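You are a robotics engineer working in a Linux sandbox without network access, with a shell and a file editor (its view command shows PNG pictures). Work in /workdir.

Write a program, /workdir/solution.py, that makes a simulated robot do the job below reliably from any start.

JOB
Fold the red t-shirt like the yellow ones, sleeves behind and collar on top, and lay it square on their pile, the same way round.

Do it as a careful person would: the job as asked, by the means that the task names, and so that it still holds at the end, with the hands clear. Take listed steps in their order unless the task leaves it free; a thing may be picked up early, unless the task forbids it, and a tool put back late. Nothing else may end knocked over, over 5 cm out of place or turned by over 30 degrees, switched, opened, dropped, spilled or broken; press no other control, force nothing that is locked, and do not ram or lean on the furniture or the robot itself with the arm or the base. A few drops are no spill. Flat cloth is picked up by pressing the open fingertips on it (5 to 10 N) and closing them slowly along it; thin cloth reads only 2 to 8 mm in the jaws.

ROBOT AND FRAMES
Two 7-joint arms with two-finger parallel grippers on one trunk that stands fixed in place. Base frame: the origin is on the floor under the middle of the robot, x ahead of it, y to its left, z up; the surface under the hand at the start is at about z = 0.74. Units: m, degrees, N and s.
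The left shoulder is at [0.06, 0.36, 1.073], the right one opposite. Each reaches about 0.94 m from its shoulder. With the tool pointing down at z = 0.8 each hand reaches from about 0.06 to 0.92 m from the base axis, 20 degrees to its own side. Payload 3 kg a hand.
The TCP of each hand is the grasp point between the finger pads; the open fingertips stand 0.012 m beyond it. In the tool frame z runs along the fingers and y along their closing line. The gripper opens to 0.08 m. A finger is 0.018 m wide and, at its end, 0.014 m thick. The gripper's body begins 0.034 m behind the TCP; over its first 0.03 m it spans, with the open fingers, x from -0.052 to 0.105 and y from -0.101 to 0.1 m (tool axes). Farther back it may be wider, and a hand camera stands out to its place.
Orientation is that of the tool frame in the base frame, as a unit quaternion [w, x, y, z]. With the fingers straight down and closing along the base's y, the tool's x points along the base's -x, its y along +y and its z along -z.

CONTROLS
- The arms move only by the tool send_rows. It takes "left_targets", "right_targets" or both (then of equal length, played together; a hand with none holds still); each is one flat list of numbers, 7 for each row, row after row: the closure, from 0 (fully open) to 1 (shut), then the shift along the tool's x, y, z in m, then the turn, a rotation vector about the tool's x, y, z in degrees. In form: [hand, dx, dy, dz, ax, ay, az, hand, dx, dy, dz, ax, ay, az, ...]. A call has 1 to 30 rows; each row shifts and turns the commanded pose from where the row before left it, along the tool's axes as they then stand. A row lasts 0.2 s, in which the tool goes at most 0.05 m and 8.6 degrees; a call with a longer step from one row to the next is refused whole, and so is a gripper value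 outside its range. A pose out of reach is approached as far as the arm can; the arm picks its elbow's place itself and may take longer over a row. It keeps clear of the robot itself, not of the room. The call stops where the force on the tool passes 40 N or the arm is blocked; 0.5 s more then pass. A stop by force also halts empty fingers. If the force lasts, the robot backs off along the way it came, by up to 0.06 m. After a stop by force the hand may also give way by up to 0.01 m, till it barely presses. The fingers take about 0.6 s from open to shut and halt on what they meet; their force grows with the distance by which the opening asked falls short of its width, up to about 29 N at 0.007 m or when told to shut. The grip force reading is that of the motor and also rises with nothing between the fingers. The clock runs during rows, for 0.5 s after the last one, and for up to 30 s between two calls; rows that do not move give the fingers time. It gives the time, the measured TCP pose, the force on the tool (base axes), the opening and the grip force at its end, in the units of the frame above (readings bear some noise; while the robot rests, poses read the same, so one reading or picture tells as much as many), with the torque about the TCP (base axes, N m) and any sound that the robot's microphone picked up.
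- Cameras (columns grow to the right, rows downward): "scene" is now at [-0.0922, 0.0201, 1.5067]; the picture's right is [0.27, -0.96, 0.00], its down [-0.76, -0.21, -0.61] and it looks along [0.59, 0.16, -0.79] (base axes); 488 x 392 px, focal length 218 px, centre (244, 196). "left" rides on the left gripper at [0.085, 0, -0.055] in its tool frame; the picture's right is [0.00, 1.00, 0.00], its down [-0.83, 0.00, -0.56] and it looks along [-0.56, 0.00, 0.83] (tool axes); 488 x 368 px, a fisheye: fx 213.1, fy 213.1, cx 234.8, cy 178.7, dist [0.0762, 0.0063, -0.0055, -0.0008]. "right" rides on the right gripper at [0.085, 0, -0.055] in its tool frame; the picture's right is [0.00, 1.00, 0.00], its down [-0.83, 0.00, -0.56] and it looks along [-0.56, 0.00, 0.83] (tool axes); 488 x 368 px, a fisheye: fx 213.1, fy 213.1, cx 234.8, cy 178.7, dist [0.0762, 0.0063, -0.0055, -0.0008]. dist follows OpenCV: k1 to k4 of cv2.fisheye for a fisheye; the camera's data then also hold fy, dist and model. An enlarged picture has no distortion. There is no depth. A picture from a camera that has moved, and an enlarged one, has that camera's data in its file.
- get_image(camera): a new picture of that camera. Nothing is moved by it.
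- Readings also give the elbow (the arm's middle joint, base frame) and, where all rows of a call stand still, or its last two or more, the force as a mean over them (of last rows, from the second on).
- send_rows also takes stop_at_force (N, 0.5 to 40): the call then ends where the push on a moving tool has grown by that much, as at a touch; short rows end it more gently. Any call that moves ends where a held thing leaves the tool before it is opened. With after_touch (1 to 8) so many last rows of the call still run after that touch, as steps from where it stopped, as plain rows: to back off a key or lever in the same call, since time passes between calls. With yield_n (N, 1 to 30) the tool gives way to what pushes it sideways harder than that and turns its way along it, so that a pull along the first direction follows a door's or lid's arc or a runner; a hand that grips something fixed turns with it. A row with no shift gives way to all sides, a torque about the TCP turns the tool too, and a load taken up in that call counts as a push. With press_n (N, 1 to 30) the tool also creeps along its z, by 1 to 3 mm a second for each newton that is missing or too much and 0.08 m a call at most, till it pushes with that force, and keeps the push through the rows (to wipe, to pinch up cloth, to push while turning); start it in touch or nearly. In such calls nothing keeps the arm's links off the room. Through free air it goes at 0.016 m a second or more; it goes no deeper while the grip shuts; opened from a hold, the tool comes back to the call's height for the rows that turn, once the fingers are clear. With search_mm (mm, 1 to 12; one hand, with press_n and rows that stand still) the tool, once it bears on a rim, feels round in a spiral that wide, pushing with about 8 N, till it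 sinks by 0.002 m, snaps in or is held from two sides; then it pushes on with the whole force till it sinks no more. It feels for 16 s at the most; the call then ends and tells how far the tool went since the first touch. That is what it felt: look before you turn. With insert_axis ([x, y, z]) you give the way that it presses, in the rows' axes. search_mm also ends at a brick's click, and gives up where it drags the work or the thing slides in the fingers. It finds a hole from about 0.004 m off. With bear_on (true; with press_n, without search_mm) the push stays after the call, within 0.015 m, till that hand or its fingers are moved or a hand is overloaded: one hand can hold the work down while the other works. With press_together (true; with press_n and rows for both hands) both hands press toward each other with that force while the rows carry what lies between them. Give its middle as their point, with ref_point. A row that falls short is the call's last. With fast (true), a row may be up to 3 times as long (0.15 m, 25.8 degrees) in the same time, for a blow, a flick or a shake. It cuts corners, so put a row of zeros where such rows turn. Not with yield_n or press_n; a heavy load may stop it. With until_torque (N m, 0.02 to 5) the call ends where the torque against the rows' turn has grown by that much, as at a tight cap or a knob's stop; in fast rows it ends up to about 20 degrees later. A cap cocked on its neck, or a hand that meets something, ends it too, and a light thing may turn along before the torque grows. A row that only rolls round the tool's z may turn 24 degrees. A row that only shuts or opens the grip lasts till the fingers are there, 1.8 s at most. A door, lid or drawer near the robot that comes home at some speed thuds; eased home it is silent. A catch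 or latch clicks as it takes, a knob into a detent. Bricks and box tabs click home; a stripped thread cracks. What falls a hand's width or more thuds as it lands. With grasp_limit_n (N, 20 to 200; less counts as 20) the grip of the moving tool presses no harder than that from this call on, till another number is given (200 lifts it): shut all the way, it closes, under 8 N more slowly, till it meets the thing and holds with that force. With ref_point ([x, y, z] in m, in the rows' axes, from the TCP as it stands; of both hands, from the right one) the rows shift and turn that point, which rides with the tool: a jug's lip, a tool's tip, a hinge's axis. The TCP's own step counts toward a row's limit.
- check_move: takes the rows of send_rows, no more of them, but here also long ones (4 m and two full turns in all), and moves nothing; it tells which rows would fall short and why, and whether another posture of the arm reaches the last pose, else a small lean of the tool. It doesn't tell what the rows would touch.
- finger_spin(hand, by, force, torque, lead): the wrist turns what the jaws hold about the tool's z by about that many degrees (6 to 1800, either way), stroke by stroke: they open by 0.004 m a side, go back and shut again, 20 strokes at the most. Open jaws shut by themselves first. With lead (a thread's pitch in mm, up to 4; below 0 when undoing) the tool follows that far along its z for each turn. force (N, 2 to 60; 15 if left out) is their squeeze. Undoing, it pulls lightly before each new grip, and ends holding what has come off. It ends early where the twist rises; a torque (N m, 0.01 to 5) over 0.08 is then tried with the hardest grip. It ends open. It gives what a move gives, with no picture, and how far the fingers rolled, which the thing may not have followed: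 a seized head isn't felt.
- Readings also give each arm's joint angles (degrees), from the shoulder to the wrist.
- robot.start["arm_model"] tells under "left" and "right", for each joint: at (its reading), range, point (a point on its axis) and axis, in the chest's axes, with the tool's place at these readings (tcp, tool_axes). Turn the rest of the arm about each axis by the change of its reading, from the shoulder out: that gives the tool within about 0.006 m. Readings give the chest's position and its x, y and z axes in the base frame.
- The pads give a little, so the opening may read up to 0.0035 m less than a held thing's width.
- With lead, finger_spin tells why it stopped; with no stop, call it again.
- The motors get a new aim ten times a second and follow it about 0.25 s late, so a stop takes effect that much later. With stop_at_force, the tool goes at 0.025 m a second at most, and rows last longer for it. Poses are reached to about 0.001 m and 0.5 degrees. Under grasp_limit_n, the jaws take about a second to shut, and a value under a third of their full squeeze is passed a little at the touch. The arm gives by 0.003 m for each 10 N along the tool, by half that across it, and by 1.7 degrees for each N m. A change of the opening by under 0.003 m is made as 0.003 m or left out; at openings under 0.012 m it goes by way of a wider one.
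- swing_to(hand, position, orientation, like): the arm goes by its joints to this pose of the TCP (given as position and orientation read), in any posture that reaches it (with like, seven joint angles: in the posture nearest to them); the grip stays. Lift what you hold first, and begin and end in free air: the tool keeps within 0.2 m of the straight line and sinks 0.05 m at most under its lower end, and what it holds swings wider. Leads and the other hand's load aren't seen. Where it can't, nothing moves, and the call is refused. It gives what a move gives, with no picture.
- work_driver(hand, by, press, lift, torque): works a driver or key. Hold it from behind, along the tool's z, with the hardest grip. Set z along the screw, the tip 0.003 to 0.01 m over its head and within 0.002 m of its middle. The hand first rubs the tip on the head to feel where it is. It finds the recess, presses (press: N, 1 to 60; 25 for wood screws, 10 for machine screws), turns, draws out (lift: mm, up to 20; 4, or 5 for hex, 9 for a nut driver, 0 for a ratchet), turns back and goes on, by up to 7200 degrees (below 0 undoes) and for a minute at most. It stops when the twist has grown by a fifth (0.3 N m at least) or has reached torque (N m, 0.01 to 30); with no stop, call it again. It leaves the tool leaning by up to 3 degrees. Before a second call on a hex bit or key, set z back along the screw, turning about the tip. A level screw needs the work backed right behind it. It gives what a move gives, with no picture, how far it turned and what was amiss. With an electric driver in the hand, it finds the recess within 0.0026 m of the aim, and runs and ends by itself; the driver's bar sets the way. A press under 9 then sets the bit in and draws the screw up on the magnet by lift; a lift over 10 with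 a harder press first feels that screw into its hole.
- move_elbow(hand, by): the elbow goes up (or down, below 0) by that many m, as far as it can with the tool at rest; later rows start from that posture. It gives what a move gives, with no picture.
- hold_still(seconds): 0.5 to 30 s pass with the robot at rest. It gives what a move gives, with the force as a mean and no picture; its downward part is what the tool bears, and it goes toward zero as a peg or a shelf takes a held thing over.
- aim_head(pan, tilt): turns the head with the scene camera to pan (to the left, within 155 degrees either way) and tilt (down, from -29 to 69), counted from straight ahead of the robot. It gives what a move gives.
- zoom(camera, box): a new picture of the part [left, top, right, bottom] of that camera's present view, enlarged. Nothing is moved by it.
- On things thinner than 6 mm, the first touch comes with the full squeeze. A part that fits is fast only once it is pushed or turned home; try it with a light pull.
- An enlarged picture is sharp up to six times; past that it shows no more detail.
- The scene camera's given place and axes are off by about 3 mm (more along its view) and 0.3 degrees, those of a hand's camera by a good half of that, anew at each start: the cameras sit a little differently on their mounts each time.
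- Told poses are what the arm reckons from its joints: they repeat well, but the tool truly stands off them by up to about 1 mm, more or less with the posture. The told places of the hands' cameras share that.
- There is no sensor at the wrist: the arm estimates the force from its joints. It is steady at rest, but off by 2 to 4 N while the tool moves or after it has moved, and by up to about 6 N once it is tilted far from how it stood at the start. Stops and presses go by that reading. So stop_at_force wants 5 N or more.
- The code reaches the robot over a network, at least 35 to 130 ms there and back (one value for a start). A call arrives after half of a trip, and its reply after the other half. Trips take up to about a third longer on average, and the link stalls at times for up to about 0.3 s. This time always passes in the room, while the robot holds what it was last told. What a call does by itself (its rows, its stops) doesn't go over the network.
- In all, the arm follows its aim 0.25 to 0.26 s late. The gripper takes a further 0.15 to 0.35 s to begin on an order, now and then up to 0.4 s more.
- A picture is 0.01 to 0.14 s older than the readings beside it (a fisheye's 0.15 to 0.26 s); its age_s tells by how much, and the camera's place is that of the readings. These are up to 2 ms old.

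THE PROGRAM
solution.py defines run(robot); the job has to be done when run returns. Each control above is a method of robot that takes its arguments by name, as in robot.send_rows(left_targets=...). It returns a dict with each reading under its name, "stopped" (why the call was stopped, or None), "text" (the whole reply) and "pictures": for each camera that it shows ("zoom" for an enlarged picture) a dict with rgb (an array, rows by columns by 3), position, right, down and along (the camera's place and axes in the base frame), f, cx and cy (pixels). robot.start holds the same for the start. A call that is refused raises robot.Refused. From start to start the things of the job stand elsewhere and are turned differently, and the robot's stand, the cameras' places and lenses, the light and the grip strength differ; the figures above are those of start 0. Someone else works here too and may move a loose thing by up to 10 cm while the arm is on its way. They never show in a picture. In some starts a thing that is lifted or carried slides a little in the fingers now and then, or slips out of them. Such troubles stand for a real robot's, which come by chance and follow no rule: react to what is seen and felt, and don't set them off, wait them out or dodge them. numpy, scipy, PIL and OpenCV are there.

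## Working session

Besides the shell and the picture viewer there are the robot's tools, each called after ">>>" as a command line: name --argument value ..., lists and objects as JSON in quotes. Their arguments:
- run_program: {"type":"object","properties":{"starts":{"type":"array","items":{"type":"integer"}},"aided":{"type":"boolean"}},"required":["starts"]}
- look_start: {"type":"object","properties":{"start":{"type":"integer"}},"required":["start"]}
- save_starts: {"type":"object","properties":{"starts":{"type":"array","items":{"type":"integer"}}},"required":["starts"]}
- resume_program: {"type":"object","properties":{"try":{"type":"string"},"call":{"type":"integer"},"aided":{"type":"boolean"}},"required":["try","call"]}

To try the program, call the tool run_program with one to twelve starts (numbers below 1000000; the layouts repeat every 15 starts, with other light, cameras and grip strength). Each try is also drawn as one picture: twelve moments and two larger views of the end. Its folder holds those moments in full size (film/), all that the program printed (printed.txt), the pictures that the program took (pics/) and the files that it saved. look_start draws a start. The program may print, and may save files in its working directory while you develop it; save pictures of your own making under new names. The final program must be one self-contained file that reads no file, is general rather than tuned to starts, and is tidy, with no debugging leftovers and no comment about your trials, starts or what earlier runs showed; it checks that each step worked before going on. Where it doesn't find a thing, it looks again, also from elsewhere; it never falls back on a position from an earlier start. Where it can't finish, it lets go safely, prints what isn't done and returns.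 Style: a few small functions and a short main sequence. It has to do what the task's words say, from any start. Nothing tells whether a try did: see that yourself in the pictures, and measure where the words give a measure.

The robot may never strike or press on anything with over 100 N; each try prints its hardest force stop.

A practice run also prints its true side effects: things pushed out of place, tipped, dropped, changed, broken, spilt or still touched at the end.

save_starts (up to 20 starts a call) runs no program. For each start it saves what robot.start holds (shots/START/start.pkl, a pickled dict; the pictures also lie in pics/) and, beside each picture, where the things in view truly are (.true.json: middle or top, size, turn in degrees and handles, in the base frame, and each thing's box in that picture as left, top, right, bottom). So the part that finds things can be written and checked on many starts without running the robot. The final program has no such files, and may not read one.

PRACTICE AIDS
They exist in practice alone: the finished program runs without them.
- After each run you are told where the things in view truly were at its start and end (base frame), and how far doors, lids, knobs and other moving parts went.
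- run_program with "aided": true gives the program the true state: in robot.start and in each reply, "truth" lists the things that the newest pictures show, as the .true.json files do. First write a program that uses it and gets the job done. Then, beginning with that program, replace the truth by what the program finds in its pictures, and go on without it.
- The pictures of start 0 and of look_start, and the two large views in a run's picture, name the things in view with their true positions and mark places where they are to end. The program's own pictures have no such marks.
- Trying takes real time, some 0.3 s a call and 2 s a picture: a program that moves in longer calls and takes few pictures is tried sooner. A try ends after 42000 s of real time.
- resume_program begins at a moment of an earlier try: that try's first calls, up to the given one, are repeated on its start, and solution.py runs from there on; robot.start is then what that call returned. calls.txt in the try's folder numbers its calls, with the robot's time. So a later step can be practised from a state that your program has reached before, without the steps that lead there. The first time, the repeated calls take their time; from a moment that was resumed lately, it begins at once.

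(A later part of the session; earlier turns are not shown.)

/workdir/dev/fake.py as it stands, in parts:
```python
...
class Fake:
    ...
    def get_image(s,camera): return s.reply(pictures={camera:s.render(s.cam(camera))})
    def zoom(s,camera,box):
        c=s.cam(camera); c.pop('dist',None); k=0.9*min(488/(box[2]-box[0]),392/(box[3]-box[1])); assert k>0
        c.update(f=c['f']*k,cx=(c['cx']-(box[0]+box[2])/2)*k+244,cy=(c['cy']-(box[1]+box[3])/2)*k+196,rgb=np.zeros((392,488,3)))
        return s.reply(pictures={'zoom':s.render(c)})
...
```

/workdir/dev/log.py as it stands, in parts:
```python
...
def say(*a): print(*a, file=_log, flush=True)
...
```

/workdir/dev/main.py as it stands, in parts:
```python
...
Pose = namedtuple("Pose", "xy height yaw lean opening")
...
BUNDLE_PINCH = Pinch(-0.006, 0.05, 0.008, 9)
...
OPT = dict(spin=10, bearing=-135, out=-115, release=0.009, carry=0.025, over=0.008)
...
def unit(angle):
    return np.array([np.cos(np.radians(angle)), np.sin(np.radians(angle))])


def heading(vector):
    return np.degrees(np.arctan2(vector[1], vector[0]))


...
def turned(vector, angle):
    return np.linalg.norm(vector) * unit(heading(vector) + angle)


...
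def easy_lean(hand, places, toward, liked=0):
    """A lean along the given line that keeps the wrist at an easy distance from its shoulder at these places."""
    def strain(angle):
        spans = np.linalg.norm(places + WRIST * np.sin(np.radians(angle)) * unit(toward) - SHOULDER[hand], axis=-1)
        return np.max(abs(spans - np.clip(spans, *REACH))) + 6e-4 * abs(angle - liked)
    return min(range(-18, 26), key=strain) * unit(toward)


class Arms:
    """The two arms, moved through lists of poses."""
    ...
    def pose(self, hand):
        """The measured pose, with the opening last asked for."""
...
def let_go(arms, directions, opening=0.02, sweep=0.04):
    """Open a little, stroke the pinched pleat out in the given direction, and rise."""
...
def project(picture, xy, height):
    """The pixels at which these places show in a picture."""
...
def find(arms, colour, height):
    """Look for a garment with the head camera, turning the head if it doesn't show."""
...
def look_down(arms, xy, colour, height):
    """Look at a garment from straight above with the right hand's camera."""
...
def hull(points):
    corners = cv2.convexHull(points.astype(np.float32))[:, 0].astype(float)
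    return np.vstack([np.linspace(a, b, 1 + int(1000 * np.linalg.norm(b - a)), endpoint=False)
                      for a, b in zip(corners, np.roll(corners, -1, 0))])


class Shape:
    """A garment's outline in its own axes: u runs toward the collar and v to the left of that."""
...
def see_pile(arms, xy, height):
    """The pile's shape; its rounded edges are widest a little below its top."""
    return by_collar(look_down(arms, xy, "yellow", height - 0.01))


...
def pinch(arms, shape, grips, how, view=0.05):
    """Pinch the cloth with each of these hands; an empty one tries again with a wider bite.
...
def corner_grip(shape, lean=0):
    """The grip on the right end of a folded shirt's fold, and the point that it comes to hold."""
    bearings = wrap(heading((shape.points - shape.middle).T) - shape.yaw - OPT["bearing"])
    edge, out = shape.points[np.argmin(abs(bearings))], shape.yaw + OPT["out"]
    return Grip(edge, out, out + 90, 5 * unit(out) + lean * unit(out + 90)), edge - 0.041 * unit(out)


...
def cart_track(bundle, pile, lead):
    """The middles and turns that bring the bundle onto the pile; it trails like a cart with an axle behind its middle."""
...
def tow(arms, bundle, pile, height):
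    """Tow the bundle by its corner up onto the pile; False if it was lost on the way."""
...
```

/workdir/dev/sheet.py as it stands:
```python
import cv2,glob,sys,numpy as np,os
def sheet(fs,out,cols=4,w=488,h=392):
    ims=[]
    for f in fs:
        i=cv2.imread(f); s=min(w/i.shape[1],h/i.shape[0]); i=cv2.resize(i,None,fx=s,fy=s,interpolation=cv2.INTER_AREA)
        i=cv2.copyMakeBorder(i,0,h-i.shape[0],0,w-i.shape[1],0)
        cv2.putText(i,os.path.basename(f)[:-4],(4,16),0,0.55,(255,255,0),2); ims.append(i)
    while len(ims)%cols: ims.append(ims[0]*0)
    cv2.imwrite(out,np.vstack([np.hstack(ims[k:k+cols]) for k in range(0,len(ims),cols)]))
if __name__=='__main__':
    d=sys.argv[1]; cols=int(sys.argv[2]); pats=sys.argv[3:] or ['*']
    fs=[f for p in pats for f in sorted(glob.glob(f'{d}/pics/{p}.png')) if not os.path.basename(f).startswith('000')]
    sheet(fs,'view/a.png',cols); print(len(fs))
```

View /workdir/runs/009_start43/film.png

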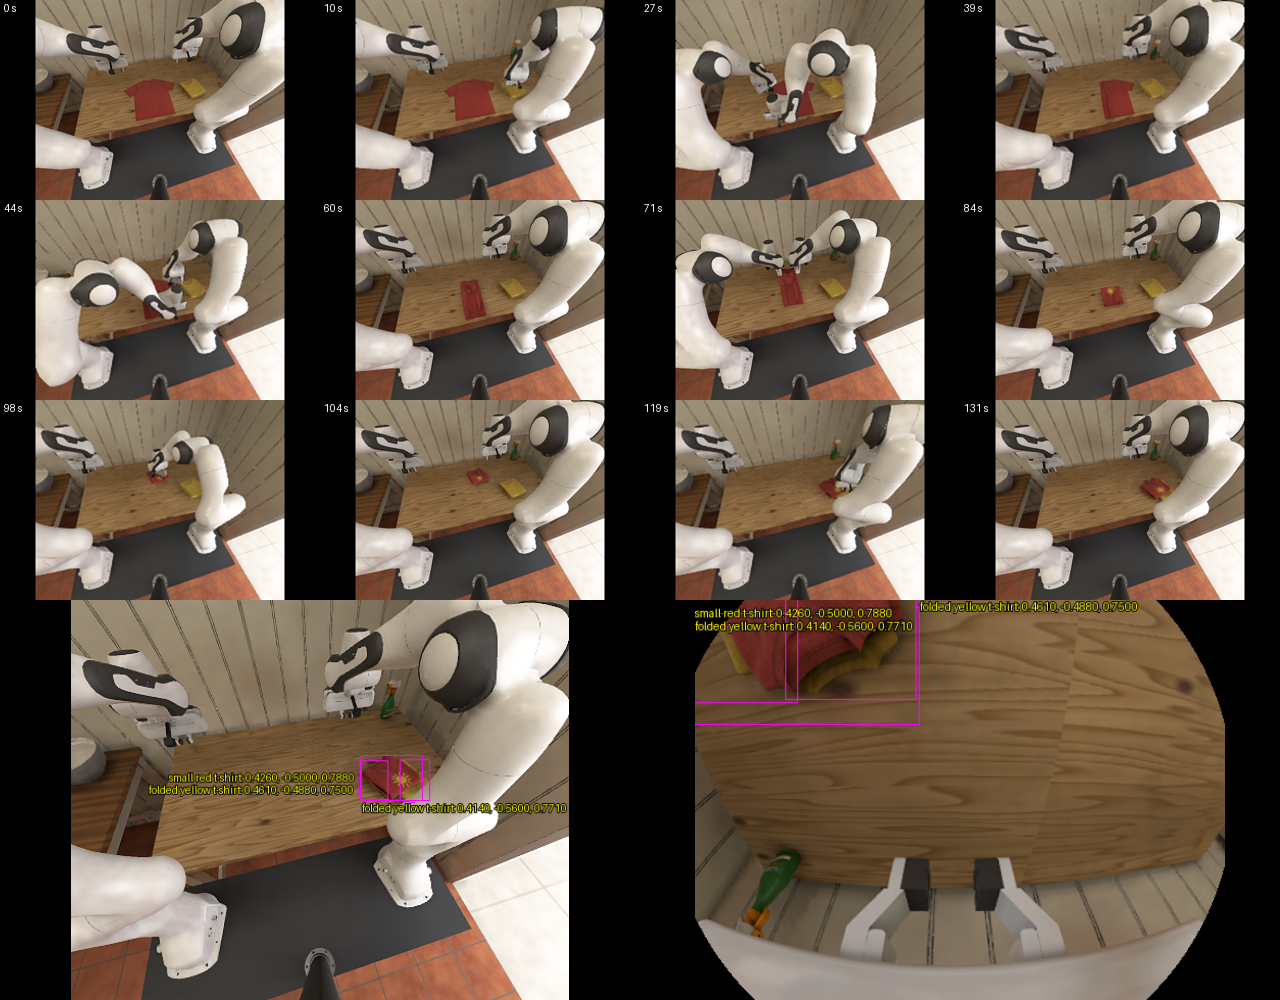

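View /workdir/runs/006_start2/film.png

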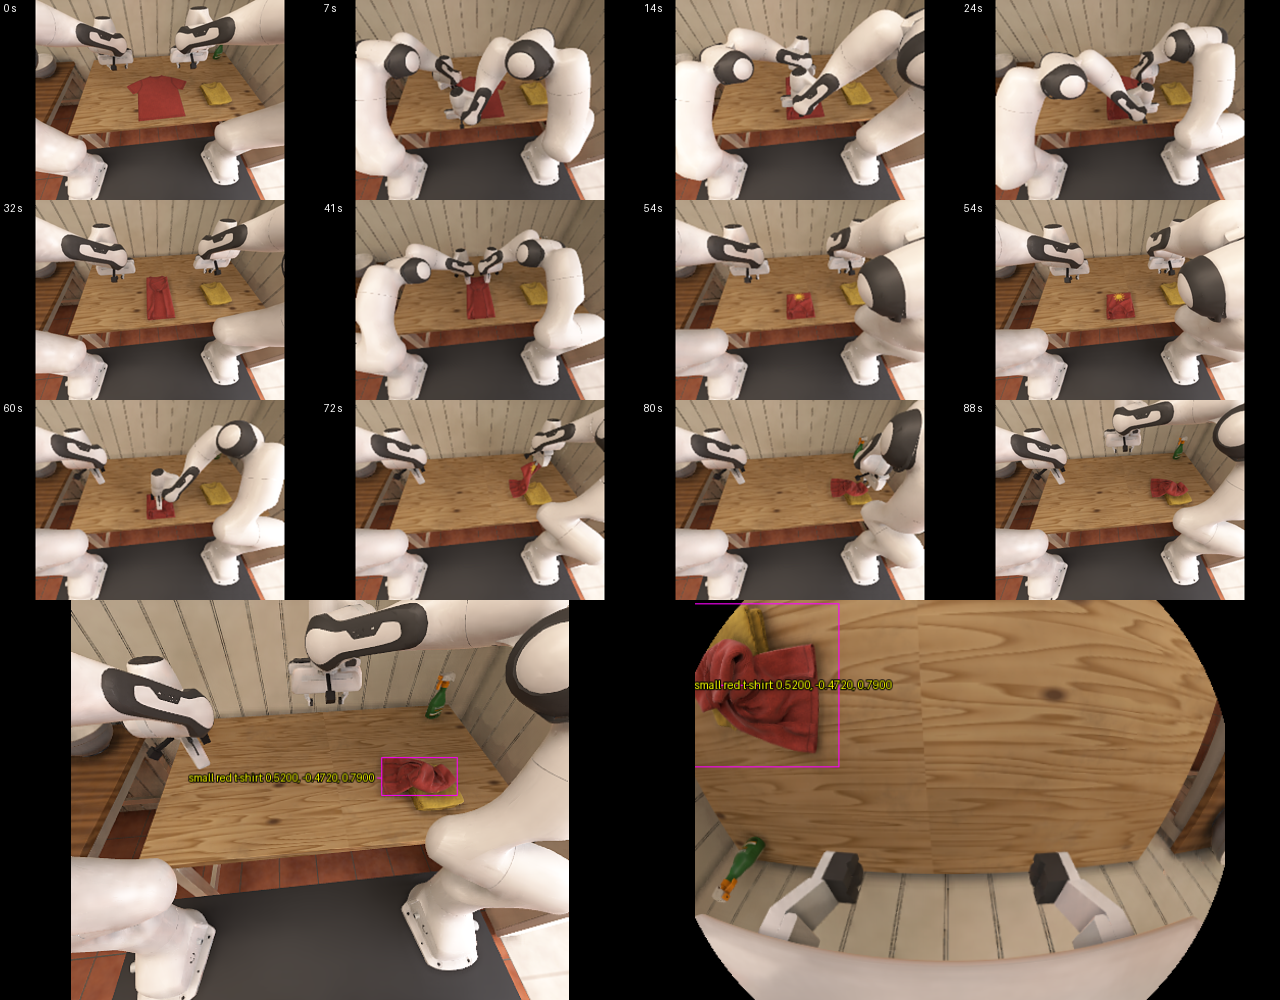

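```bash
cd /workdir; sed -n 99,130p dev/e3.py | cut -c1-260; for s in 2 6 7 5 10 12 0 14; do echo == $s; grep -i -E "carry|true|end" runs/006_start$s/log.txt | cut -c1-250 | tail -4; done; for s in 0 2 8 14 6 12 4 10; do echo == 7/$s; tail -4 runs/007_start$s/log.txt | cut -c1-250; done
```

```text
def run(robot):
    A = Arms(robot)
    T = robot.start['truth']; x = red(T)['centre'][0]
    e, where = {0.553: (1, (-1, 0)), 0.565: (1, (1, 0)), 0.547: (1, (-1, 1)), 0.526: (-1, (-1, 0)), 0.539: (-1, (1, 0)), 0.599: (-1, (0, 1)), 0.537: (1, (0, 1)), 0.52: (-1, (-1, 1))}[x]
    S = Shape(find(robot, 'red'), 0); say('yaw', S.yaw, shirt_frame(T))
    hw = np.median([S.side(1, S.u0 + d) - S.side(-1, S.u0 + d) for d in (0.05, 0.1, 0.15)]) / 2; say('hw', hw)
    for s in (1, -1):
        fold_side(robot, A, S, s, hw, 0.09)
        park(A, S.mid); S = Shape(find(robot, 'red'), S.yaw)
        say('widths', np.array([S.side(1, S.u0 + d) - S.side(-1, S.u0 + d) for d in (0.02, 0.1, 0.2, 0.3, 0.4)]), 'len', S.u1 - S.u0, S.yaw)
    fold_half(robot, A, S, e, 0.04 if e > 0 else 0.032, -0.002)
    park(A, S.mid); B = Shape(find(robot, 'red', 0.008), S.yaw + (180 if e > 0 else 0))
    Y = [t for t in robot.get_image(camera='scene')['truth'] if 'yellow' in t['name']]; Y = max(Y, key=lambda t: t['centre'][2])
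    carry(robot, A, B, where, e < 0, np.array(Y['centre'][:2]), Y['yaw'] + 90)
== 2
carry 180.0 359.7013923529149 185.0 89.70139235291492 -174.70139235291492 size 0.23084637748647913 0.20014842206600042
== 6
carry 0.0 191.4276535136766 12.0 101.4276535136766 -179.4276535136766 size 0.24338646004124853 0.20049876750194762
== 7
== 5
carry 180.0 182.59001559068707 -170.0 92.59001559068707 -172.59001559068707 size 0.22166176395281056 0.19465076532483633
== 10
carry 0.0 -1.602187471853668 -18.0 88.39781252814633 -196.39781252814635 size 0.22840701116871998 0.19083450498044457
== 12
carry 90.0 92.52490078753608 -79.0 2.524900787536069 8.475099212463931 size 0.22489807633338887 0.18987379885842695
== 0
carry 90.0 275.59205023119 75.0 185.59205023119 -200.59205023119 size 0.224938723725154 0.20573681162113427
== 14
carry 138.71665833625002 141.97490940305016 -159.71665833625002 51.97490940305016 -121.69156773930018 size 0.2279971311135479 0.20018295385968343
== 7/0
    right p=[ 0.4924 -0.4087  0.8087] F=[2.4, 0.2, 1.9] w=0.0044 g=28.9 q=[-4.5, 14.0, -0.3, 150.9, 16.0, 11.6, 37.8]
[released] t=82.8 real=2638 stop=None 
    left p=[0.4795 0.3706 1.0096] F=[-0.4, 1.0, 0.0] w=0.02 g=0.1 q=[-58.5, -30.4, 55.6, 145.7, 30.1, 56.6, -24.6] 
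    right p=[ 0.453  -0.4333  0.9284] F=[1.2, -0.2, 0.0] w=0.0296 g=0.2 q=[-7.9, -12.3, -3.4, 157.8, 5.3, 31.0, 42.5]
== 7/2
residual 23.30410079730072
[entry] t=70.0 real=1988 stop=None 
    left p=[0.4085 0.0851 0.9518] F=[0.3, 1.6, 2.6] w=0.0147 g=0.1 q=[58.0, -9.8, -18.6, 151.1, -27.3, 32.6, 18.0] 
    right p=[ 0.501  -0.2234  0.8464] F=[-0.6, 0.4, -0.7] w=0.0 g=20.2 q=[-152.6, -29.0, 163.9, 114.2, -160.6, -32.8, 108.0]
== 7/8
    right p=[ 0.3646 -0.547   0.8093] F=[1.4, 1.3, 2.2] w=0.0061 g=18.2 q=[-48.5, 6.6, 17.3, 162.5, 13.6, 11.6, -16.7]
[released] t=87.2 real=3017 stop=None 
    left p=[0.4795 0.2739 1.0098] F=[1.1, -0.3, -2.2] w=0.0202 g=0.1 q=[-40.5, -25.2, 51.1, 144.9, 24.3, 53.9, -7.0] 
    right p=[ 0.3428 -0.5881  0.9293] F=[-0.3, 0.4, -1.1] w=0.0302 g=0.0 q=[-55.8, -17.7, 17.1, 160.6, 16.2, 38.5, -24.5]
== 7/14
    right p=[ 0.4818 -0.464   0.808 ] F=[0.1, -0.1, -0.6] w=0.0076 g=18.3 q=[18.4, 16.5, -25.9, 149.3, 39.7, 14.3, 28.3]
[released] t=89.0 real=3116 stop=None 
    left p=[0.4801 0.2975 1.009 ] F=[-2.4, 1.8, -0.9] w=0.0197 g=0.2 q=[-102.7, 40.0, 114.5, 143.6, -40.9, 62.8, 39.6] 
    right p=[ 0.4392 -0.4764  0.9284] F=[-0.7, -0.9, -0.7] w=0.0295 g=0.1 q=[18.2, -16.1, -39.0, 158.4, -13.9, 30.9, 65.1]
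== 7/6
    right p=[ 0.3325 -0.4486  0.8071] F=[2.0, -0.1, 1.0] w=0.0072 g=25.8 q=[-25.9, 2.5, 22.0, 172.1, 59.6, 0.6, 14.6]
[released] t=85.4 real=2983 stop=None 
    left p=[0.4794 0.3128 1.0114] F=[-0.9, -1.1, 0.5] w=0.0203 g=0.0 q=[-37.9, -23.4, 43.7, 146.0, 19.8, 53.4, -8.5] 
    right p=[ 0.2956 -0.4568  0.8134] F=[0.1, -0.1, 0.1] w=0.0302 g=0.3 q=[92.8, 31.1, -87.7, 173.7, 91.9, 31.4, -5.5]
== 7/12
    right p=[ 0.3162 -0.4609  0.8793] F=[-0.4, -0.1, 0.5] w=0.0 g=21.2 q=[101.9, 71.2, -98.9, 173.8, 84.5, 71.8, 4.3]
[released] t=82.8 real=1580 stop=None 
    left p=[0.4801 0.2987 1.0116] F=[-0.2, -0.6, 0.8] w=0.015 g=0.1 q=[12.9, -16.8, -4.5, 146.2, -1.9, 50.7, 9.6] 
    right p=[ 0.3142 -0.4619  0.8802] F=[0.2, -1.4, -0.9] w=0.03 g=0.1 q=[100.3, 86.2, -94.6, 173.9, 90.2, 86.2, 3.6]
== 7/4
    right p=[ 0.3598 -0.5532  0.8111] F=[2.0, 0.7, -0.5] w=0.0066 g=16.8 q=[-9.7, 6.8, -16.3, 163.2, 34.6, 7.6, 22.9]
[released] t=89.0 real=3120 stop=None 
    left p=[0.4804 0.2726 1.0092] F=[-1.4, -0.7, 0.2] w=0.0203 g=0.0 q=[-103.0, 34.5, 117.1, 143.7, -36.1, 59.2, 39.1] 
    right p=[ 0.3143 -0.5595  0.9303] F=[-0.6, -0.3, -3.2] w=0.0296 g=0.2 q=[-28.2, -28.0, -13.7, 170.9, -5.3, 33.0, 46.9]
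== 7/10
    right p=[ 0.3272 -0.3509  0.8065] F=[2.9, 0.7, 1.2] w=0.0049 g=35.3 q=[60.1, 4.2, -36.5, 172.9, 73.3, -0.9, 58.5]
[released] t=88.6 real=3174 stop=None 
    left p=[0.4803 0.2658 1.0093] F=[0.7, 0.4, -1.7] w=0.0196 g=0.1 q=[-8.3, -16.5, 20.7, 145.2, 7.8, 50.6, 6.7] 
    right p=[ 0.3146 -0.347   0.8083] F=[0.0, -0.5, -1.6] w=0.0302 g=0.1 q=[93.3, 5.6, -66.0, 173.7, 80.9, 1.6, 54.7]
```

```bash
cd /workdir; cat > dev/x0.py <<'EOF'

# ---- experiment harness
def peek(arms, tag, zoom=True):
    r = arms.robot.get_image(camera='scene')
    t = r.get('truth') or []
    ys = sorted([x for x in t if 'yellow' in x['name']], key=lambda x: -x['centre'][2])
    red = [x for x in t if 'red' in x['name']]
    say('PEEK', tag, 'tcp', np.round(arms.readings['right_position'], 3), 'Y', [(y['centre'], y['yaw'] + 90) for y in ys], 'R', [(x['centre'], x['top_z']) for x in red])
    if zoom: zoom_at(arms, r['pictures']['scene'], arms.focus, 0.2)
def zoom_at(arms, pic, xy, half):
    px = project(pic, xy + half * np.array([[1, 1], [1, -1], [-1, 1], [-1, -1]]), 0.05)
    box = *np.maximum(px.min(0), 0), *np.minimum(px.max(0), pic['rgb'].shape[1::-1])
    arms.robot.zoom(camera='scene', box=[int(v) for v in box])
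def judge(arms, pile, height):
    look_down(arms, pile.middle, 'red', height + 0.008)
    t = arms.robot.get_image(camera='right')['truth']
    ys = sorted([x for x in t if 'yellow' in x['name']], key=lambda x: -x['centre'][2]); red = [x for x in t if 'red' in x['name']][0]
    for y in ys[:1]:
        M = np.array([unit(y['yaw'] + 90), unit(y['yaw'] + 180)]).T
        f = lambda p: np.round(1000 * np.c_[(np.array(p).reshape(-1, 3)[:, :2] - y['centre'][:2]) @ M, np.array(p).reshape(-1, 3)[:, 2] - 0.782]).astype(int).tolist()
        say('JUDGE centre', f(red['centre']), 'corners', f(red['corners']), 'neck', f(red['neck']), 'own', f(red['own_corners']), 'top', red['top_z'], {k: v for k, v in red.items() if k not in ('centre', 'corners', 'neck', 'own_corners', 'top_z', 'name')})
EOF
cat > dev/x1.py <<'EOF'
def run(robot):
    arms = Arms(robot); height = 0.04
    bundle = Shape(hull(find(arms, 'red', 0.008)), 13)
    pile = see_pile(arms, np.array([0.458, -0.485]), height); arms.focus = pile.middle + [0.03, 0.03]
    OPT.update(bearing=-135, out=-115, release=0.008, carry=0.025)
    move = arms.move
    def pieces(ways, step=0.045, **k):
        if step != 0.025: return move(ways, step, **k)
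        way = ways['right']
        for a, b in ((0, 7), (7, 10), (10, 13), (13, 16), (16, 19), (19, 22)):
            move({'right': way[a:b]}, step); peek(arms, b)
        return True
    arms.move = pieces
    tow(arms, bundle, pile, height); peek(arms, 'released')
    judge(arms, pile, height)
EOF
cat dev/main.py dev/log.py dev/x0.py dev/x1.py > solution.py
```

```text
(no output)
```

>>> resume_program --try "009_start43" --call 65 --aided true

```text
start 43: the program ran to its end; ended at 128 s after 36 calls; force stops 0; side effects: none; picture: runs/010_start43/film.png
truly, at the start (base frame, m): small red t-shirt middle [0.479, -0.087, 0.742], its own corners (two of the hem, then the upper outer ends) [[0.24, -0.242, 0.742], [0.256, 0.09, 0.742], [0.606, 0.159, 0.743], [0.582, -0.345, 0.743]], the middle of its top edge [0.682, -0.097, 0.742], 100% lying open; folded yellow t-shirt middle [0.463, -0.485, 0.771], turned -78.0 degrees; folded yellow t-shirt middle [0.473, -0.473, 0.75], turned -80.0 degrees
truly, at the end (base frame, m): small red t-shirt middle [0.434, -0.494, 0.792], its own corners (two of the hem, then the upper outer ends) [[0.518, -0.43, 0.79], [0.536, -0.481, 0.791], [0.44, -0.451, 0.795], [0.438, -0.505, 0.787]], the middle of its top edge [0.54, -0.476, 0.793], 29% lying open; folded yellow t-shirt middle [0.454, -0.502, 0.771], turned -75.0 degrees; folded yellow t-shirt middle [0.472, -0.475, 0.75], turned -80.0 degrees
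```

```bash
cd /workdir; d=$(ls -d runs/* | tail -1); echo $d; cut -c1-330 $d/log.txt; ls $d/pics
```

```text
runs/010_start43
  [105.3 898s n=5 ] R [ 0.507 -0.485  1.01 ] w=80.1 g=0 Fz=-0.9 q=[-11, 4, -1, 120, -5, 80, -11] 
  [108.8 907s n=10 ] R [ 0.663 -0.303  0.794] w=49.7 g=0 Fz=-2.4 q=[0, 34, 5, 115, 3, 29, 12] 
shift [-0.007  0.004]
  [109.8 919s n=2 ] R [ 0.655 -0.298  0.766] w=49.7 g=0 Fz=-3.1 q=[0, 37, 5, 115, 3, 25, 12] 
  [113.8 1009s n=15 press] R [ 0.662 -0.276  0.758] w=7.3 g=19 Fz=9.5 q=[2, 39, 5, 113, 3, 25, 14] 
pinch (-0.006, 0.05, 0.008, 9) {'right': (7.3, 19, [-1.0, -5.0])} 
  [115.8 1055s n=7 ] R [ 0.563 -0.338  0.818] w=6.8 g=18 Fz=-2.4 q=[0, 19, 2, 137, 6, 21, 16] 
PEEK 7 tcp [ 0.563 -0.338  0.818] Y [([0.463, -0.485, 0.771], 12.0), ([0.473, -0.473, 0.75], 10.0)] R [([0.62, -0.28, 0.762], 0.832)]
  [117.1 1083s n=3 ] R [ 0.522 -0.375  0.823] w=6.8 g=18 Fz=-1.2 q=[-3, 14, 1, 144, 7, 20, 13] 
PEEK 10 tcp [ 0.522 -0.375  0.823] Y [([0.463, -0.485, 0.771], 12.0), ([0.473, -0.473, 0.75], 10.0)] R [([0.579, -0.318, 0.764], 0.837)]
  [118.4 1116s n=3 ] R [ 0.486 -0.42   0.823] w=6.8 g=18 Fz=-1.7 q=[-7, 10, 0, 150, 6, 17, 5] 
PEEK 13 tcp [ 0.486 -0.42   0.823] Y [([0.463, -0.485, 0.771], 12.0), ([0.473, -0.473, 0.75], 10.0)] R [([0.541, -0.353, 0.768], 0.837)]
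  [119.7 1149s n=3 ] R [ 0.459 -0.472  0.823] w=6.8 g=19 Fz=-0.3 q=[-13, 9, -1, 153, 6, 17, -6] 
PEEK 16 tcp [ 0.459 -0.472  0.823] Y [([0.463, -0.485, 0.771], 12.0), ([0.473, -0.473, 0.75], 10.0)] R [([0.505, -0.391, 0.778], 0.837)]
  [121.0 1183s n=3 ] R [ 0.427 -0.521  0.816] w=6.8 g=18 Fz=-0.6 q=[-18, 9, -4, 155, 4, 15, -15] 
PEEK 19 tcp [ 0.427 -0.521  0.816] Y [([0.454, -0.502, 0.771], 15.0), ([0.472, -0.475, 0.75], 10.0)] R [([0.473, -0.436, 0.784], 0.83)]
  [122.3 1214s n=3 ] R [ 0.39  -0.57   0.807] w=7.0 g=18 Fz=0.8 q=[-24, 10, -6, 156, 5, 13, -24] 
PEEK 22 tcp [ 0.39  -0.57   0.807] Y [([0.454, -0.502, 0.771], 15.0), ([0.472, -0.475, 0.75], 10.0)] R [([0.439, -0.481, 0.792], 0.821)]
  [125.5 1270s n=7 ] R [ 0.38  -0.614  0.841] w=29.9 g=0 Fz=-2.4 q=[-27, 5, -10, 154, 2, 20, -28] 
towed True from mid=[ 0.7313 -0.2009] yaw=13.5 L=0.230 W=0.204 to mid=[ 0.4581 -0.485 ] yaw=12.9 L=0.224 W=0.185
PEEK released tcp [ 0.38  -0.614  0.841] Y [([0.454, -0.502, 0.771], 15.0), ([0.472, -0.475, 0.75], 10.0)] R [([0.434, -0.494, 0.792], 0.818)]
  [127.3 1274s n=6 ] R [ 0.507 -0.484  1.028] w=80.1 g=0 Fz=-2.8 q=[-13, 2, 0, 118, -5, 82, -11] 
on pile mid=[ 0.4424 -0.4967] yaw=17.8 L=0.222 W=0.207
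true end small red  {'centre': [0.434, -0.494, 0.792], 'corners': [[0.323, -0.436, 0.785], [0.373, -0.612, 0.789], [0.559, -0.564, 0.792], [0.503, -0.366, 0.775]], 'top_z': 0.818, 'own_corners': [[0.518, -0.43, 0.79], [0.536, -0.481, 0.791], [0.44, -0.451, 0.795], [0.438, -0.505, 0.787]], 'lies_open': 0.29, 'neck': [0.54, -0.476
true end folded yel {'centre': [0.454, -0.502, 0.771], 'yaw': -75.0}
true end folded yel {'centre': [0.472, -0.475, 0.75], 'yaw': -80.0}
JUDGE centre [[-17, 13, 10]] corners [[-109, 98, 3], [-107, -85, 7], [85, -87, 10], [83, 119, -7]] neck [[90, 3, 11]] own [[80, 53, 8], [85, -1, 9], [0, 53, 13], [-16, 1, 5]] top 0.818 {'lies_open': 0.29}
082_scene.json
082_scene.png
083_scene.json
083_scene.png
084_zoom.json
084_zoom.png
086_right.json
086_right.png
087_zoom.json
087_zoom.png
089_right.json
089_right.png
093_zoom.json
093_zoom.png
096_scene.json
096_scene.png
097_zoom.json
097_zoom.png
099_scene.json
099_scene.png
100_zoom.json
100_zoom.png
102_scene.json
102_scene.png
103_zoom.json
103_zoom.png
105_scene.json
105_scene.png
106_zoom.json
106_zoom.png
108_scene.json
108_scene.png
109_zoom.json
109_zoom.png
111_scene.json
111_scene.png
112_zoom.json
112_zoom.png
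114_scene.json
114_scene.png
115_zoom.json
115_zoom.png
117_right.json
117_right.png
118_zoom.json
118_zoom.png
119_right.json
119_right.png
120_right.json
120_right.png
```

```bash
cd /workdir; cat dev/zs.py; cat > dev/sh.py <<'EOF'
import sys,glob,cv2,numpy as np
run=sys.argv[1]; cols=int(sys.argv[2]) if len(sys.argv)>2 else 4
fs=sorted(glob.glob(f'/workdir/runs/{run}*/pics/*_zoom.png'))
if len(sys.argv)>3: fs=fs[int(sys.argv[3]):]
w,h=420,340; ims=[]
for f in fs:
    im=cv2.imread(f); k=min(w/im.shape[1],h/im.shape[0]); im=cv2.resize(im,None,fx=k,fy=k,interpolation=cv2.INTER_AREA)
    c=np.zeros((h,w,3),np.uint8); c[:im.shape[0],:im.shape[1]]=im; cv2.putText(c,f.split('/')[-3][:3]+' '+f.split('/')[-1][:3],(4,16),0,0.55,(255,255,255),1); ims.append(c)
while len(ims)%cols: ims.append(np.zeros((h,w,3),np.uint8))
cv2.imwrite('/tmp/s.png',np.vstack([np.hstack(ims[i:i+cols]) for i in range(0,len(ims),cols)]))
EOF
python3 dev/sh.py 010
```

```text
import sys; sys.path.insert(0,'/workdir/dev')
from sheet import sheet
import glob,json,numpy as np
def zooms(run,kind):
    out=[]
    for f in sorted(glob.glob(f'/workdir/runs/{run}/pics/*_zoom.png')):
        z=json.load(open(f[:-4]+'.json'))['position'][2]
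        if kind==('scene' if z>1.4 else 'down' if z>0.97 else 'grip'): out.append(f)
    return out
```

View /tmp/s.png

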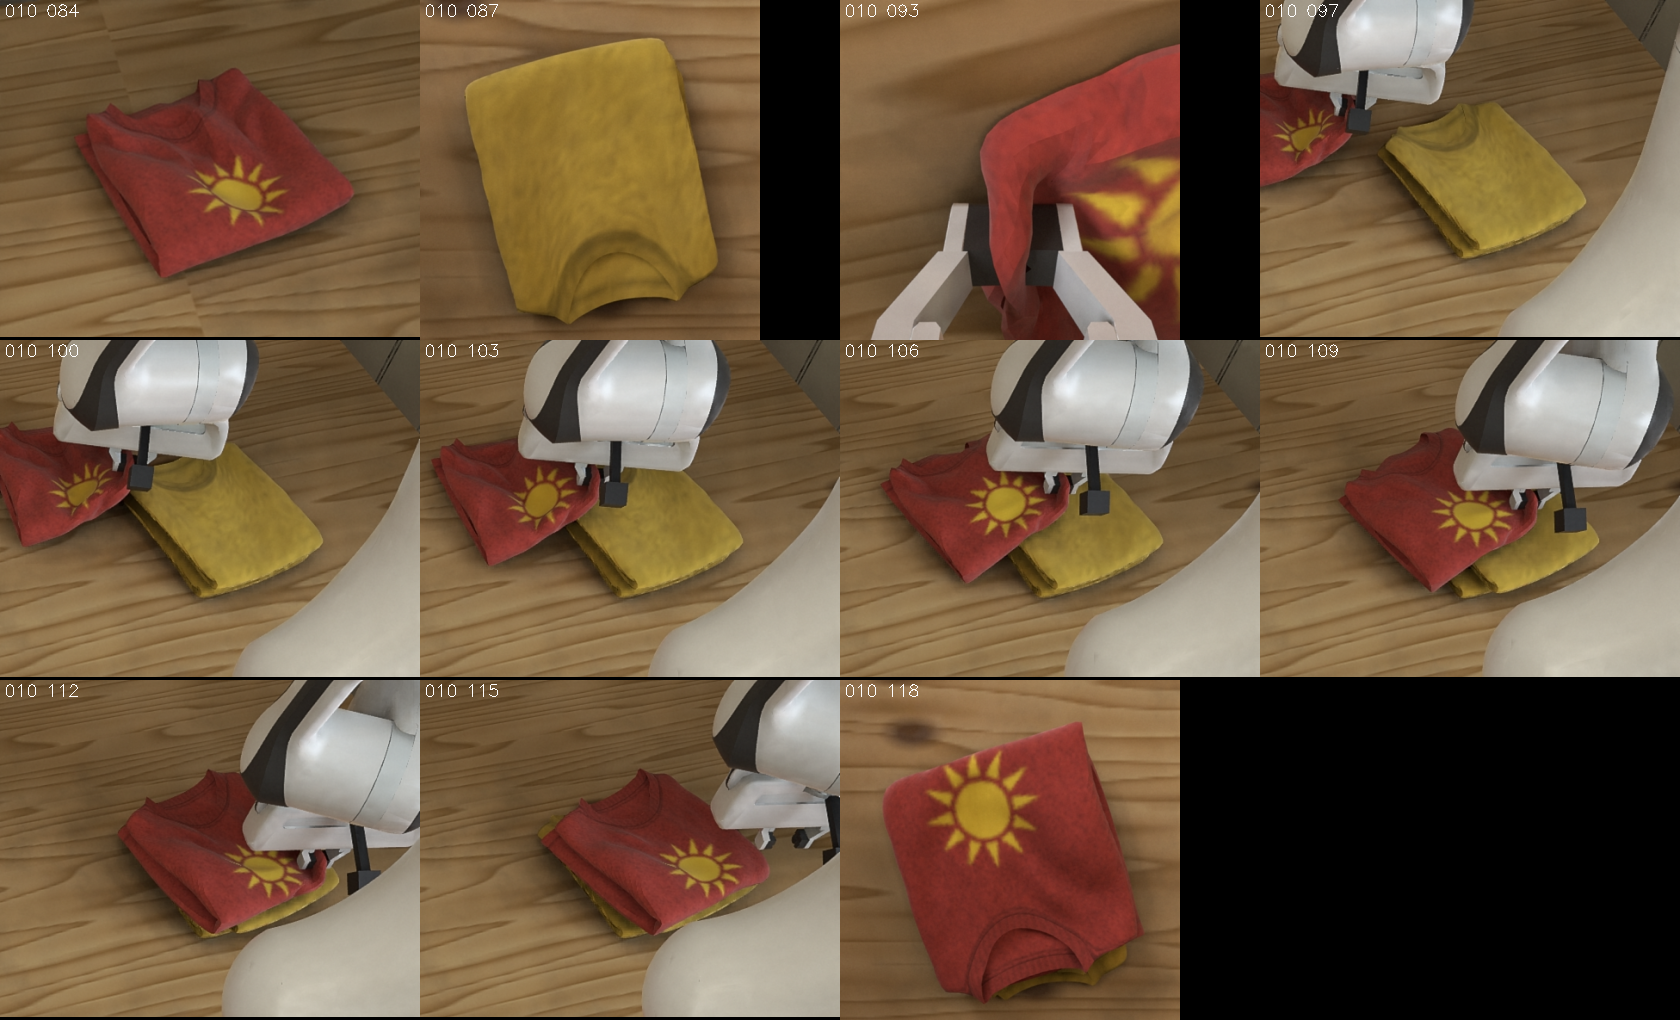

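```bash
cd /workdir; cat > dev/tr.py <<'EOF'
import sys,re,ast,glob,numpy as np
def u2(d): return np.array([np.cos(np.radians(d)),np.sin(np.radians(d))])
def show(d):
    L=open(d+'/log.txt').read().splitlines(); out=[]
    ys=[ast.literal_eval(l[l.index('{'):]) for l in L if l.startswith('true end folded')]
    for l in L:
        m=re.match(r'true (\w+) small red',l)
        if not m: continue
        r=ast.literal_eval(l[l.index('{'):]); c=np.array(r['corners'])[:,:2]; n=np.array(r['neck'][:2]); o=np.array(r['own_corners'])[:,:2]
        k=np.argsort(np.linalg.norm(c-n,axis=1)); near,far=c[k[:2]],c[k[2:]]
        a=near.mean(0)-far.mean(0); yaw=np.degrees(np.arctan2(a[1],a[0])); org=c.mean(0); tag=m[1]
        if tag=='end' and ys: y=max(ys,key=lambda y:y['centre'][2]); yaw=y['yaw']+90; org=np.array(y['centre'][:2])
        M=np.array([u2(yaw),u2(yaw+90)]).T; f=lambda p:np.round(1000*(p-org)@M).astype(int)
        nr,fr=sorted(f(near).tolist(),key=lambda p:-p[1]),sorted(f(far).tolist(),key=lambda p:-p[1])
        print(f"{d[-11:]} {tag:6s} collarL/R {str(nr):26s} foldL/R {str(fr):28s} neck {str(f(n)):10s} hem {str(f(o[:2].mean(0))):10s} hem-neck {str(f(o[:2].mean(0))-f(n)):10s} top {r['top_z']} z{r['centre'][2]} open {r['lies_open']}")
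for a in sys.argv[1:]:
    for d in sorted(glob.glob(f'/workdir/runs/{a}*')): show(d)
EOF
python3 dev/tr.py 009
```

```text
009_start30 staged collarL/R [[98, 90], [104, -90]]     foldL/R [[-98, 93], [-104, -93]]     neck [98  4]    hem [96 -5]    hem-neck [-2 -9]    top 0.775 z0.753 open 0.27
009_start30 end    collarL/R [[166, 40], [123, -128]]   foldL/R [[-21, 77], [-69, -94]]      neck [134 -54]  hem [143 -54]  hem-neck [9 0]      top 0.818 z0.79 open 0.26
009_start31 staged collarL/R [[100, 82], [95, -82]]     foldL/R [[-98, 85], [-96, -85]]      neck [103   8]  hem [86 -2]    hem-neck [-17 -10]  top 0.778 z0.753 open 0.26
009_start31 end    collarL/R [[98, 113], [87, -76]]     foldL/R [[-93, 112], [-110, -59]]    neck [98 13]    hem [86 19]    hem-neck [-12   6]  top 0.822 z0.793 open 0.27
009_start33 staged collarL/R [[92, 88], [104, -88]]     foldL/R [[-100, 89], [-96, -89]]     neck [104 -13]  hem [85  9]    hem-neck [-19  22]  top 0.783 z0.753 open 0.26
009_start33 end    collarL/R [[110, 114], [90, -94]]    foldL/R [[-83, 113], [-103, -57]]    neck [107 -10]  hem [96 28]    hem-neck [-11  38]  top 0.817 z0.793 open 0.28
009_start35 staged collarL/R [[90, 87], [111, -87]]     foldL/R [[-101, 87], [-101, -87]]    neck [110  -7]  hem [82  3]    hem-neck [-28  10]  top 0.785 z0.753 open 0.27
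009_start35 end    collarL/R [[79, 118], [105, -79]]    foldL/R [[-113, 92], [-103, -73]]    neck [104   9]  hem [77 30]    hem-neck [-27  21]  top 0.819 z0.793 open 0.29
009_start36 staged collarL/R [[95, 85], [103, -85]]     foldL/R [[-100, 93], [-97, -93]]     neck [103  -6]  hem [82  1]    hem-neck [-21   7]  top 0.773 z0.753 open 0.26
009_start36 end    collarL/R [[79, 112], [90, -91]]     foldL/R [[-110, 95], [-103, -83]]    neck [95 -6]    hem [79 17]    hem-neck [-16  23]  top 0.814 z0.794 open 0.28
009_start37 staged collarL/R [[95, 88], [100, -88]]     foldL/R [[-95, 87], [-100, -87]]     neck [108 -14]  hem [95 -4]    hem-neck [-13  10]  top 0.775 z0.753 open 0.26
009_start37 end    collarL/R [[103, 106], [99, -94]]    foldL/R [[-92, 90], [-89, -84]]      neck [111  -2]  hem [99  6]    hem-neck [-12   8]  top 0.816 z0.793 open 0.27
009_start38 staged collarL/R [[98, 87], [101, -87]]     foldL/R [[-99, 94], [-100, -94]]     neck [108  -8]  hem [83  4]    hem-neck [-25  12]  top 0.778 z0.753 open 0.27
009_start38 end    collarL/R [[47, 101], [73, -91]]     foldL/R [[-141, 69], [-118, -116]]   neck [75 -6]    hem [52 11]    hem-neck [-23  17]  top 0.817 z0.793 open 0.29
009_start40 staged collarL/R [[94, 84], [105, -84]]     foldL/R [[-103, 92], [-96, -92]]     neck [110   7]  hem [79  9]    hem-neck [-31   2]  top 0.775 z0.753 open 0.27
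009_start40 end    collarL/R [[114, 135], [111, -54]]   foldL/R [[-75, 142], [-85, -39]]     neck [123  38]  hem [101  54]  hem-neck [-22  16]  top 0.813 z0.79 open 0.27
009_start41 staged collarL/R [[92, 86], [103, -86]]     foldL/R [[-93, 92], [-101, -92]]     neck [102  -8]  hem [82 -8]    hem-neck [-20   0]  top 0.779 z0.753 open 0.27
009_start41 end    collarL/R [[150, 28], [98, -139]]    foldL/R [[-36, 68], [-86, -107]]     neck [127 -67]  hem [117 -63]  hem-neck [-10   4]  top 0.821 z0.791 open 0.26
009_start42 staged collarL/R [[96, 84], [102, -84]]     foldL/R [[-97, 92], [-100, -92]]     neck [106 -14]  hem [82  2]    hem-neck [-24  16]  top 0.778 z0.753 open 0.27
009_start42 end    collarL/R [[113, 125], [99, -78]]    foldL/R [[-82, 126], [-95, -45]]     neck [114   6]  hem [100  42]  hem-neck [-14  36]  top 0.809 z0.791 open 0.28
009_start43 staged collarL/R [[99, 88], [96, -88]]      foldL/R [[-93, 95], [-102, -95]]     neck [104  -5]  hem [88 -2]    hem-neck [-16   3]  top 0.778 z0.753 open 0.27
009_start43 end    collarL/R [[125, 160], [134, -40]]   foldL/R [[-68, 136], [-63, -44]]     neck [135  50]  hem [124  65]  hem-neck [-11  15]  top 0.809 z0.788 open 0.28
009_start44 staged collarL/R [[101, 89], [98, -89]]     foldL/R [[-99, 88], [-100, -88]]     neck [110   2]  hem [93  1]    hem-neck [-17  -1]  top 0.778 z0.753 open 0.26
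009_start44 end    collarL/R [[124, 80], [74, -130]]    foldL/R [[-80, 77], [-102, -89]]     neck [ 99 -39]  hem [107 -20]  hem-neck [ 8 19]    top 0.819 z0.793 open 0.29
```

```bash
cd /workdir; python3 - <<'EOF'
s=open('dev/x0.py').read()
s=s.replace("    look_down(arms, pile.middle, 'red', height + 0.008)\n","    pts = look_down(arms, pile.middle, 'red', height + 0.008)\n")
s+="""        q = 1000 * (pts - y['centre'][:2]) @ M
        say('EXTENT u', q[:, 0].min().round(), q[:, 0].max().round(), 'v', q[:, 1].min().round(), q[:, 1].max().round(), '(pile +-114, +-94)', 'yellow moved', np.round(1000 * (np.array(y['centre'][:2]) - pile.middle)), 'red yaw', round(Shape(hull(pts), pile.yaw).yaw - y['yaw'] - 90, 1))
def tow(arms, bundle, pile, height):
    there, landing = corner_grip(pile)
    lean = easy_lean("right", np.array([landing, landing + 0.045 * unit(there.out)]), there.yaw) @ unit(there.yaw)
    grip, held = corner_grip(bundle, lean)
    holds = pinch(arms, bundle, {"right": grip}, BUNDLE_PINCH, view=0.12)
    start, lever = arms.pose("right"), holds["right"] - bundle.middle
    way, track, left = [], cart_track(bundle, pile, heading(lever)), []
    for share, (middle, turn) in zip(np.linspace(0, 1, len(track)), track):
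        xy = middle + turned(lever, turn) + (1 - share) * (start.xy - holds["right"])
        left.append(np.linalg.norm(track[-1][0] - middle))
        over_pile = np.interp(left[-1], *OPT['profile'])
        rise = min(0.012 + 0.7 * np.linalg.norm(xy - start.xy), height + over_pile)
        tilt = (1 - share) * start.lean + share * lean * unit(grip.yaw)
        way.append(Pose(xy, start.height + rise, start.yaw + turn, turned(tilt, turn), 0))
    cuts = [0] + [int(np.argmin(abs(np.array(left) - d))) + 1 for d in OPT.get('peeks', [])] + [len(way)]
    for a, b in zip(cuts, cuts[1:]):
        arms.move({"right": way[a:b]}, step=OPT.get('step', 0.025)); peek(arms, round(left[b - 1], 3))
    let_go(arms, {"right": there.out}, 0.03, 0.045)
"""
open('dev/x0.py','w').write(s)
EOF
cat > dev/x2.py <<'EOF'
def run(robot):
    arms = Arms(robot); height = 0.04
    bundle = Shape(hull(find(arms, 'red', 0.008)), 13)
    pile = see_pile(arms, np.array([0.458, -0.485]), height); arms.focus = pile.middle + [0.03, 0.03]
    OPT.update(bearing=-135, out=-115, over=0.0); OPT.update(VAR); say('VAR', VAR)
    tow(arms, bundle, pile, height)
    judge(arms, pile, height); arms.move({'right': [arms.pose('right')._replace(xy=pile.middle + [0.15, 0.1])]}); peek(arms, 'end')
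EOF
cat > dev/mk.sh <<'EOF'
#!/bin/bash
# mk.sh xfile 'dict(...)'
cd /workdir; (cat dev/main.py dev/log.py dev/x0.py dev/$1.py; echo "VAR = $2") > solution.py; python3 -m py_compile solution.py; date
EOF
chmod +x dev/mk.sh; dev/mk.sh x2 "dict(profile=([0,0.06],[0.01,0.075]), peeks=[0.07])"
```

```text
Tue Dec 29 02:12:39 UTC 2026
```

>>> resume_program --try "009_start43" --call 65 --aided true

```text
start 43: the program ran to its end; ended at 127 s after 25 calls; force stops 0; side effects: none; picture: runs/011_start43/film.png
truly, at the start (base frame, m): small red t-shirt middle [0.479, -0.087, 0.742], its own corners (two of the hem, then the upper outer ends) [[0.24, -0.242, 0.742], [0.256, 0.09, 0.742], [0.606, 0.159, 0.743], [0.582, -0.345, 0.743]], the middle of its top edge [0.682, -0.097, 0.742], 100% lying open; folded yellow t-shirt middle [0.463, -0.485, 0.771], turned -78.0 degrees; folded yellow t-shirt middle [0.473, -0.473, 0.75], turned -80.0 degrees
truly, at the end (base frame, m): small red t-shirt middle [0.441, -0.472, 0.793], its own corners (two of the hem, then the upper outer ends) [[0.526, -0.417, 0.79], [0.539, -0.463, 0.79], [0.444, -0.429, 0.795], [0.442, -0.484, 0.787]], the middle of its top edge [0.547, -0.45, 0.79], 28% lying open; folded yellow t-shirt middle [0.463, -0.485, 0.771], turned -78.0 degrees; folded yellow t-shirt middle [0.473, -0.473, 0.75], turned -80.0 degrees
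```

```bash
cd /workdir; dev/mk.sh x2 "dict(profile=([0,0.03,0.09],[0.01,0.06,0.12]), peeks=[0.09])"
```

```text
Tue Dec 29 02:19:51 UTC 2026
```

>>> resume_program --try "009_start43" --call 65 --aided true

```text
start 43: the program ran to its end; ended at 128 s after 25 calls; force stops 0; side effects: none; picture: runs/012_start43/film.png
truly, at the start (base frame, m): small red t-shirt middle [0.479, -0.087, 0.742], its own corners (two of the hem, then the upper outer ends) [[0.24, -0.242, 0.742], [0.256, 0.09, 0.742], [0.606, 0.159, 0.743], [0.582, -0.345, 0.743]], the middle of its top edge [0.682, -0.097, 0.742], 100% lying open; folded yellow t-shirt middle [0.463, -0.485, 0.771], turned -78.0 degrees; folded yellow t-shirt middle [0.473, -0.473, 0.75], turned -80.0 degrees
truly, at the end (base frame, m): small red t-shirt middle [0.446, -0.474, 0.793], its own corners (two of the hem, then the upper outer ends) [[0.534, -0.423, 0.79], [0.543, -0.47, 0.79], [0.451, -0.432, 0.795], [0.448, -0.486, 0.787]], the middle of its top edge [0.552, -0.456, 0.79], 28% lying open; folded yellow t-shirt middle [0.463, -0.485, 0.771], turned -78.0 degrees; folded yellow t-shirt middle [0.473, -0.473, 0.75], turned -80.0 degrees
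```

```bash
cd /workdir; for d in runs/011* runs/012*; do echo $d; grep -E "^(VAR|PEEK|JUDGE|EXTENT|pinch)|FAILED" $d/log.txt | cut -c1-260; done; python3 dev/sh.py '01[12]' 4 2
```

```text
runs/011_start43
VAR {'profile': ([0, 0.06], [0.01, 0.075]), 'peeks': [0.07]}
pinch (-0.006, 0.05, 0.008, 9) {'right': (6.4, 28, [-1.0, -5.0])} 
PEEK 0.079 tcp [ 0.442 -0.5    0.869] Y [([0.463, -0.485, 0.771], 12.0), ([0.473, -0.473, 0.75], 10.0)] R [([0.478, -0.421, 0.799], 0.88)]
PEEK 0.0 tcp [ 0.396 -0.563  0.808] Y [([0.463, -0.485, 0.771], 12.0), ([0.473, -0.473, 0.75], 10.0)] R [([0.441, -0.471, 0.793], 0.819)]
JUDGE centre [[-19, 17, 11]] corners [[-116, 100, 22], [-110, -84, 4], [87, -74, 10], [80, 120, -6]] neck [[89, 17, 8]] own [[76, 53, 8], [79, 6, 8], [-7, 59, 13], [-20, 5, 5]] top 0.818 {'lies_open': 0.28}
EXTENT u -125.0 105.0 v -92.0 119.0 (pile +-114, +-94) yellow moved [ 5. -1.] red yaw 3.9
PEEK end tcp [ 0.609 -0.386  1.029] Y [([0.463, -0.485, 0.771], 12.0), ([0.473, -0.473, 0.75], 10.0)] R [([0.441, -0.472, 0.793], 0.818)]
runs/012_start43
VAR {'profile': ([0, 0.03, 0.09], [0.01, 0.06, 0.12]), 'peeks': [0.09]}
pinch (-0.006, 0.05, 0.008, 9) {'right': (6.8, 24, [-1.0, -5.0])} 
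PEEK 0.098 tcp [ 0.453 -0.483  0.914] Y [([0.463, -0.485, 0.771], 12.0), ([0.473, -0.473, 0.75], 10.0)] R [([0.483, -0.425, 0.821], 0.926)]
PEEK 0.0 tcp [ 0.395 -0.561  0.808] Y [([0.463, -0.485, 0.771], 12.0), ([0.473, -0.473, 0.75], 10.0)] R [([0.446, -0.473, 0.793], 0.82)]
JUDGE centre [[-14, 14, 11]] corners [[-107, 102, 22], [-111, -83, 5], [87, -80, 10], [88, 115, 0]] neck [[93, 10, 8]] own [[82, 46, 8], [81, -2, 8], [-1, 54, 13], [-15, 2, 5]] top 0.817 {'lies_open': 0.28}
EXTENT u -119.0 106.0 v -93.0 116.0 (pile +-114, +-94) yellow moved [ 4. -1.] red yaw 1.2
PEEK end tcp [ 0.609 -0.383  1.027] Y [([0.463, -0.485, 0.771], 12.0), ([0.473, -0.473, 0.75], 10.0)] R [([0.446, -0.474, 0.793], 0.817)]
```

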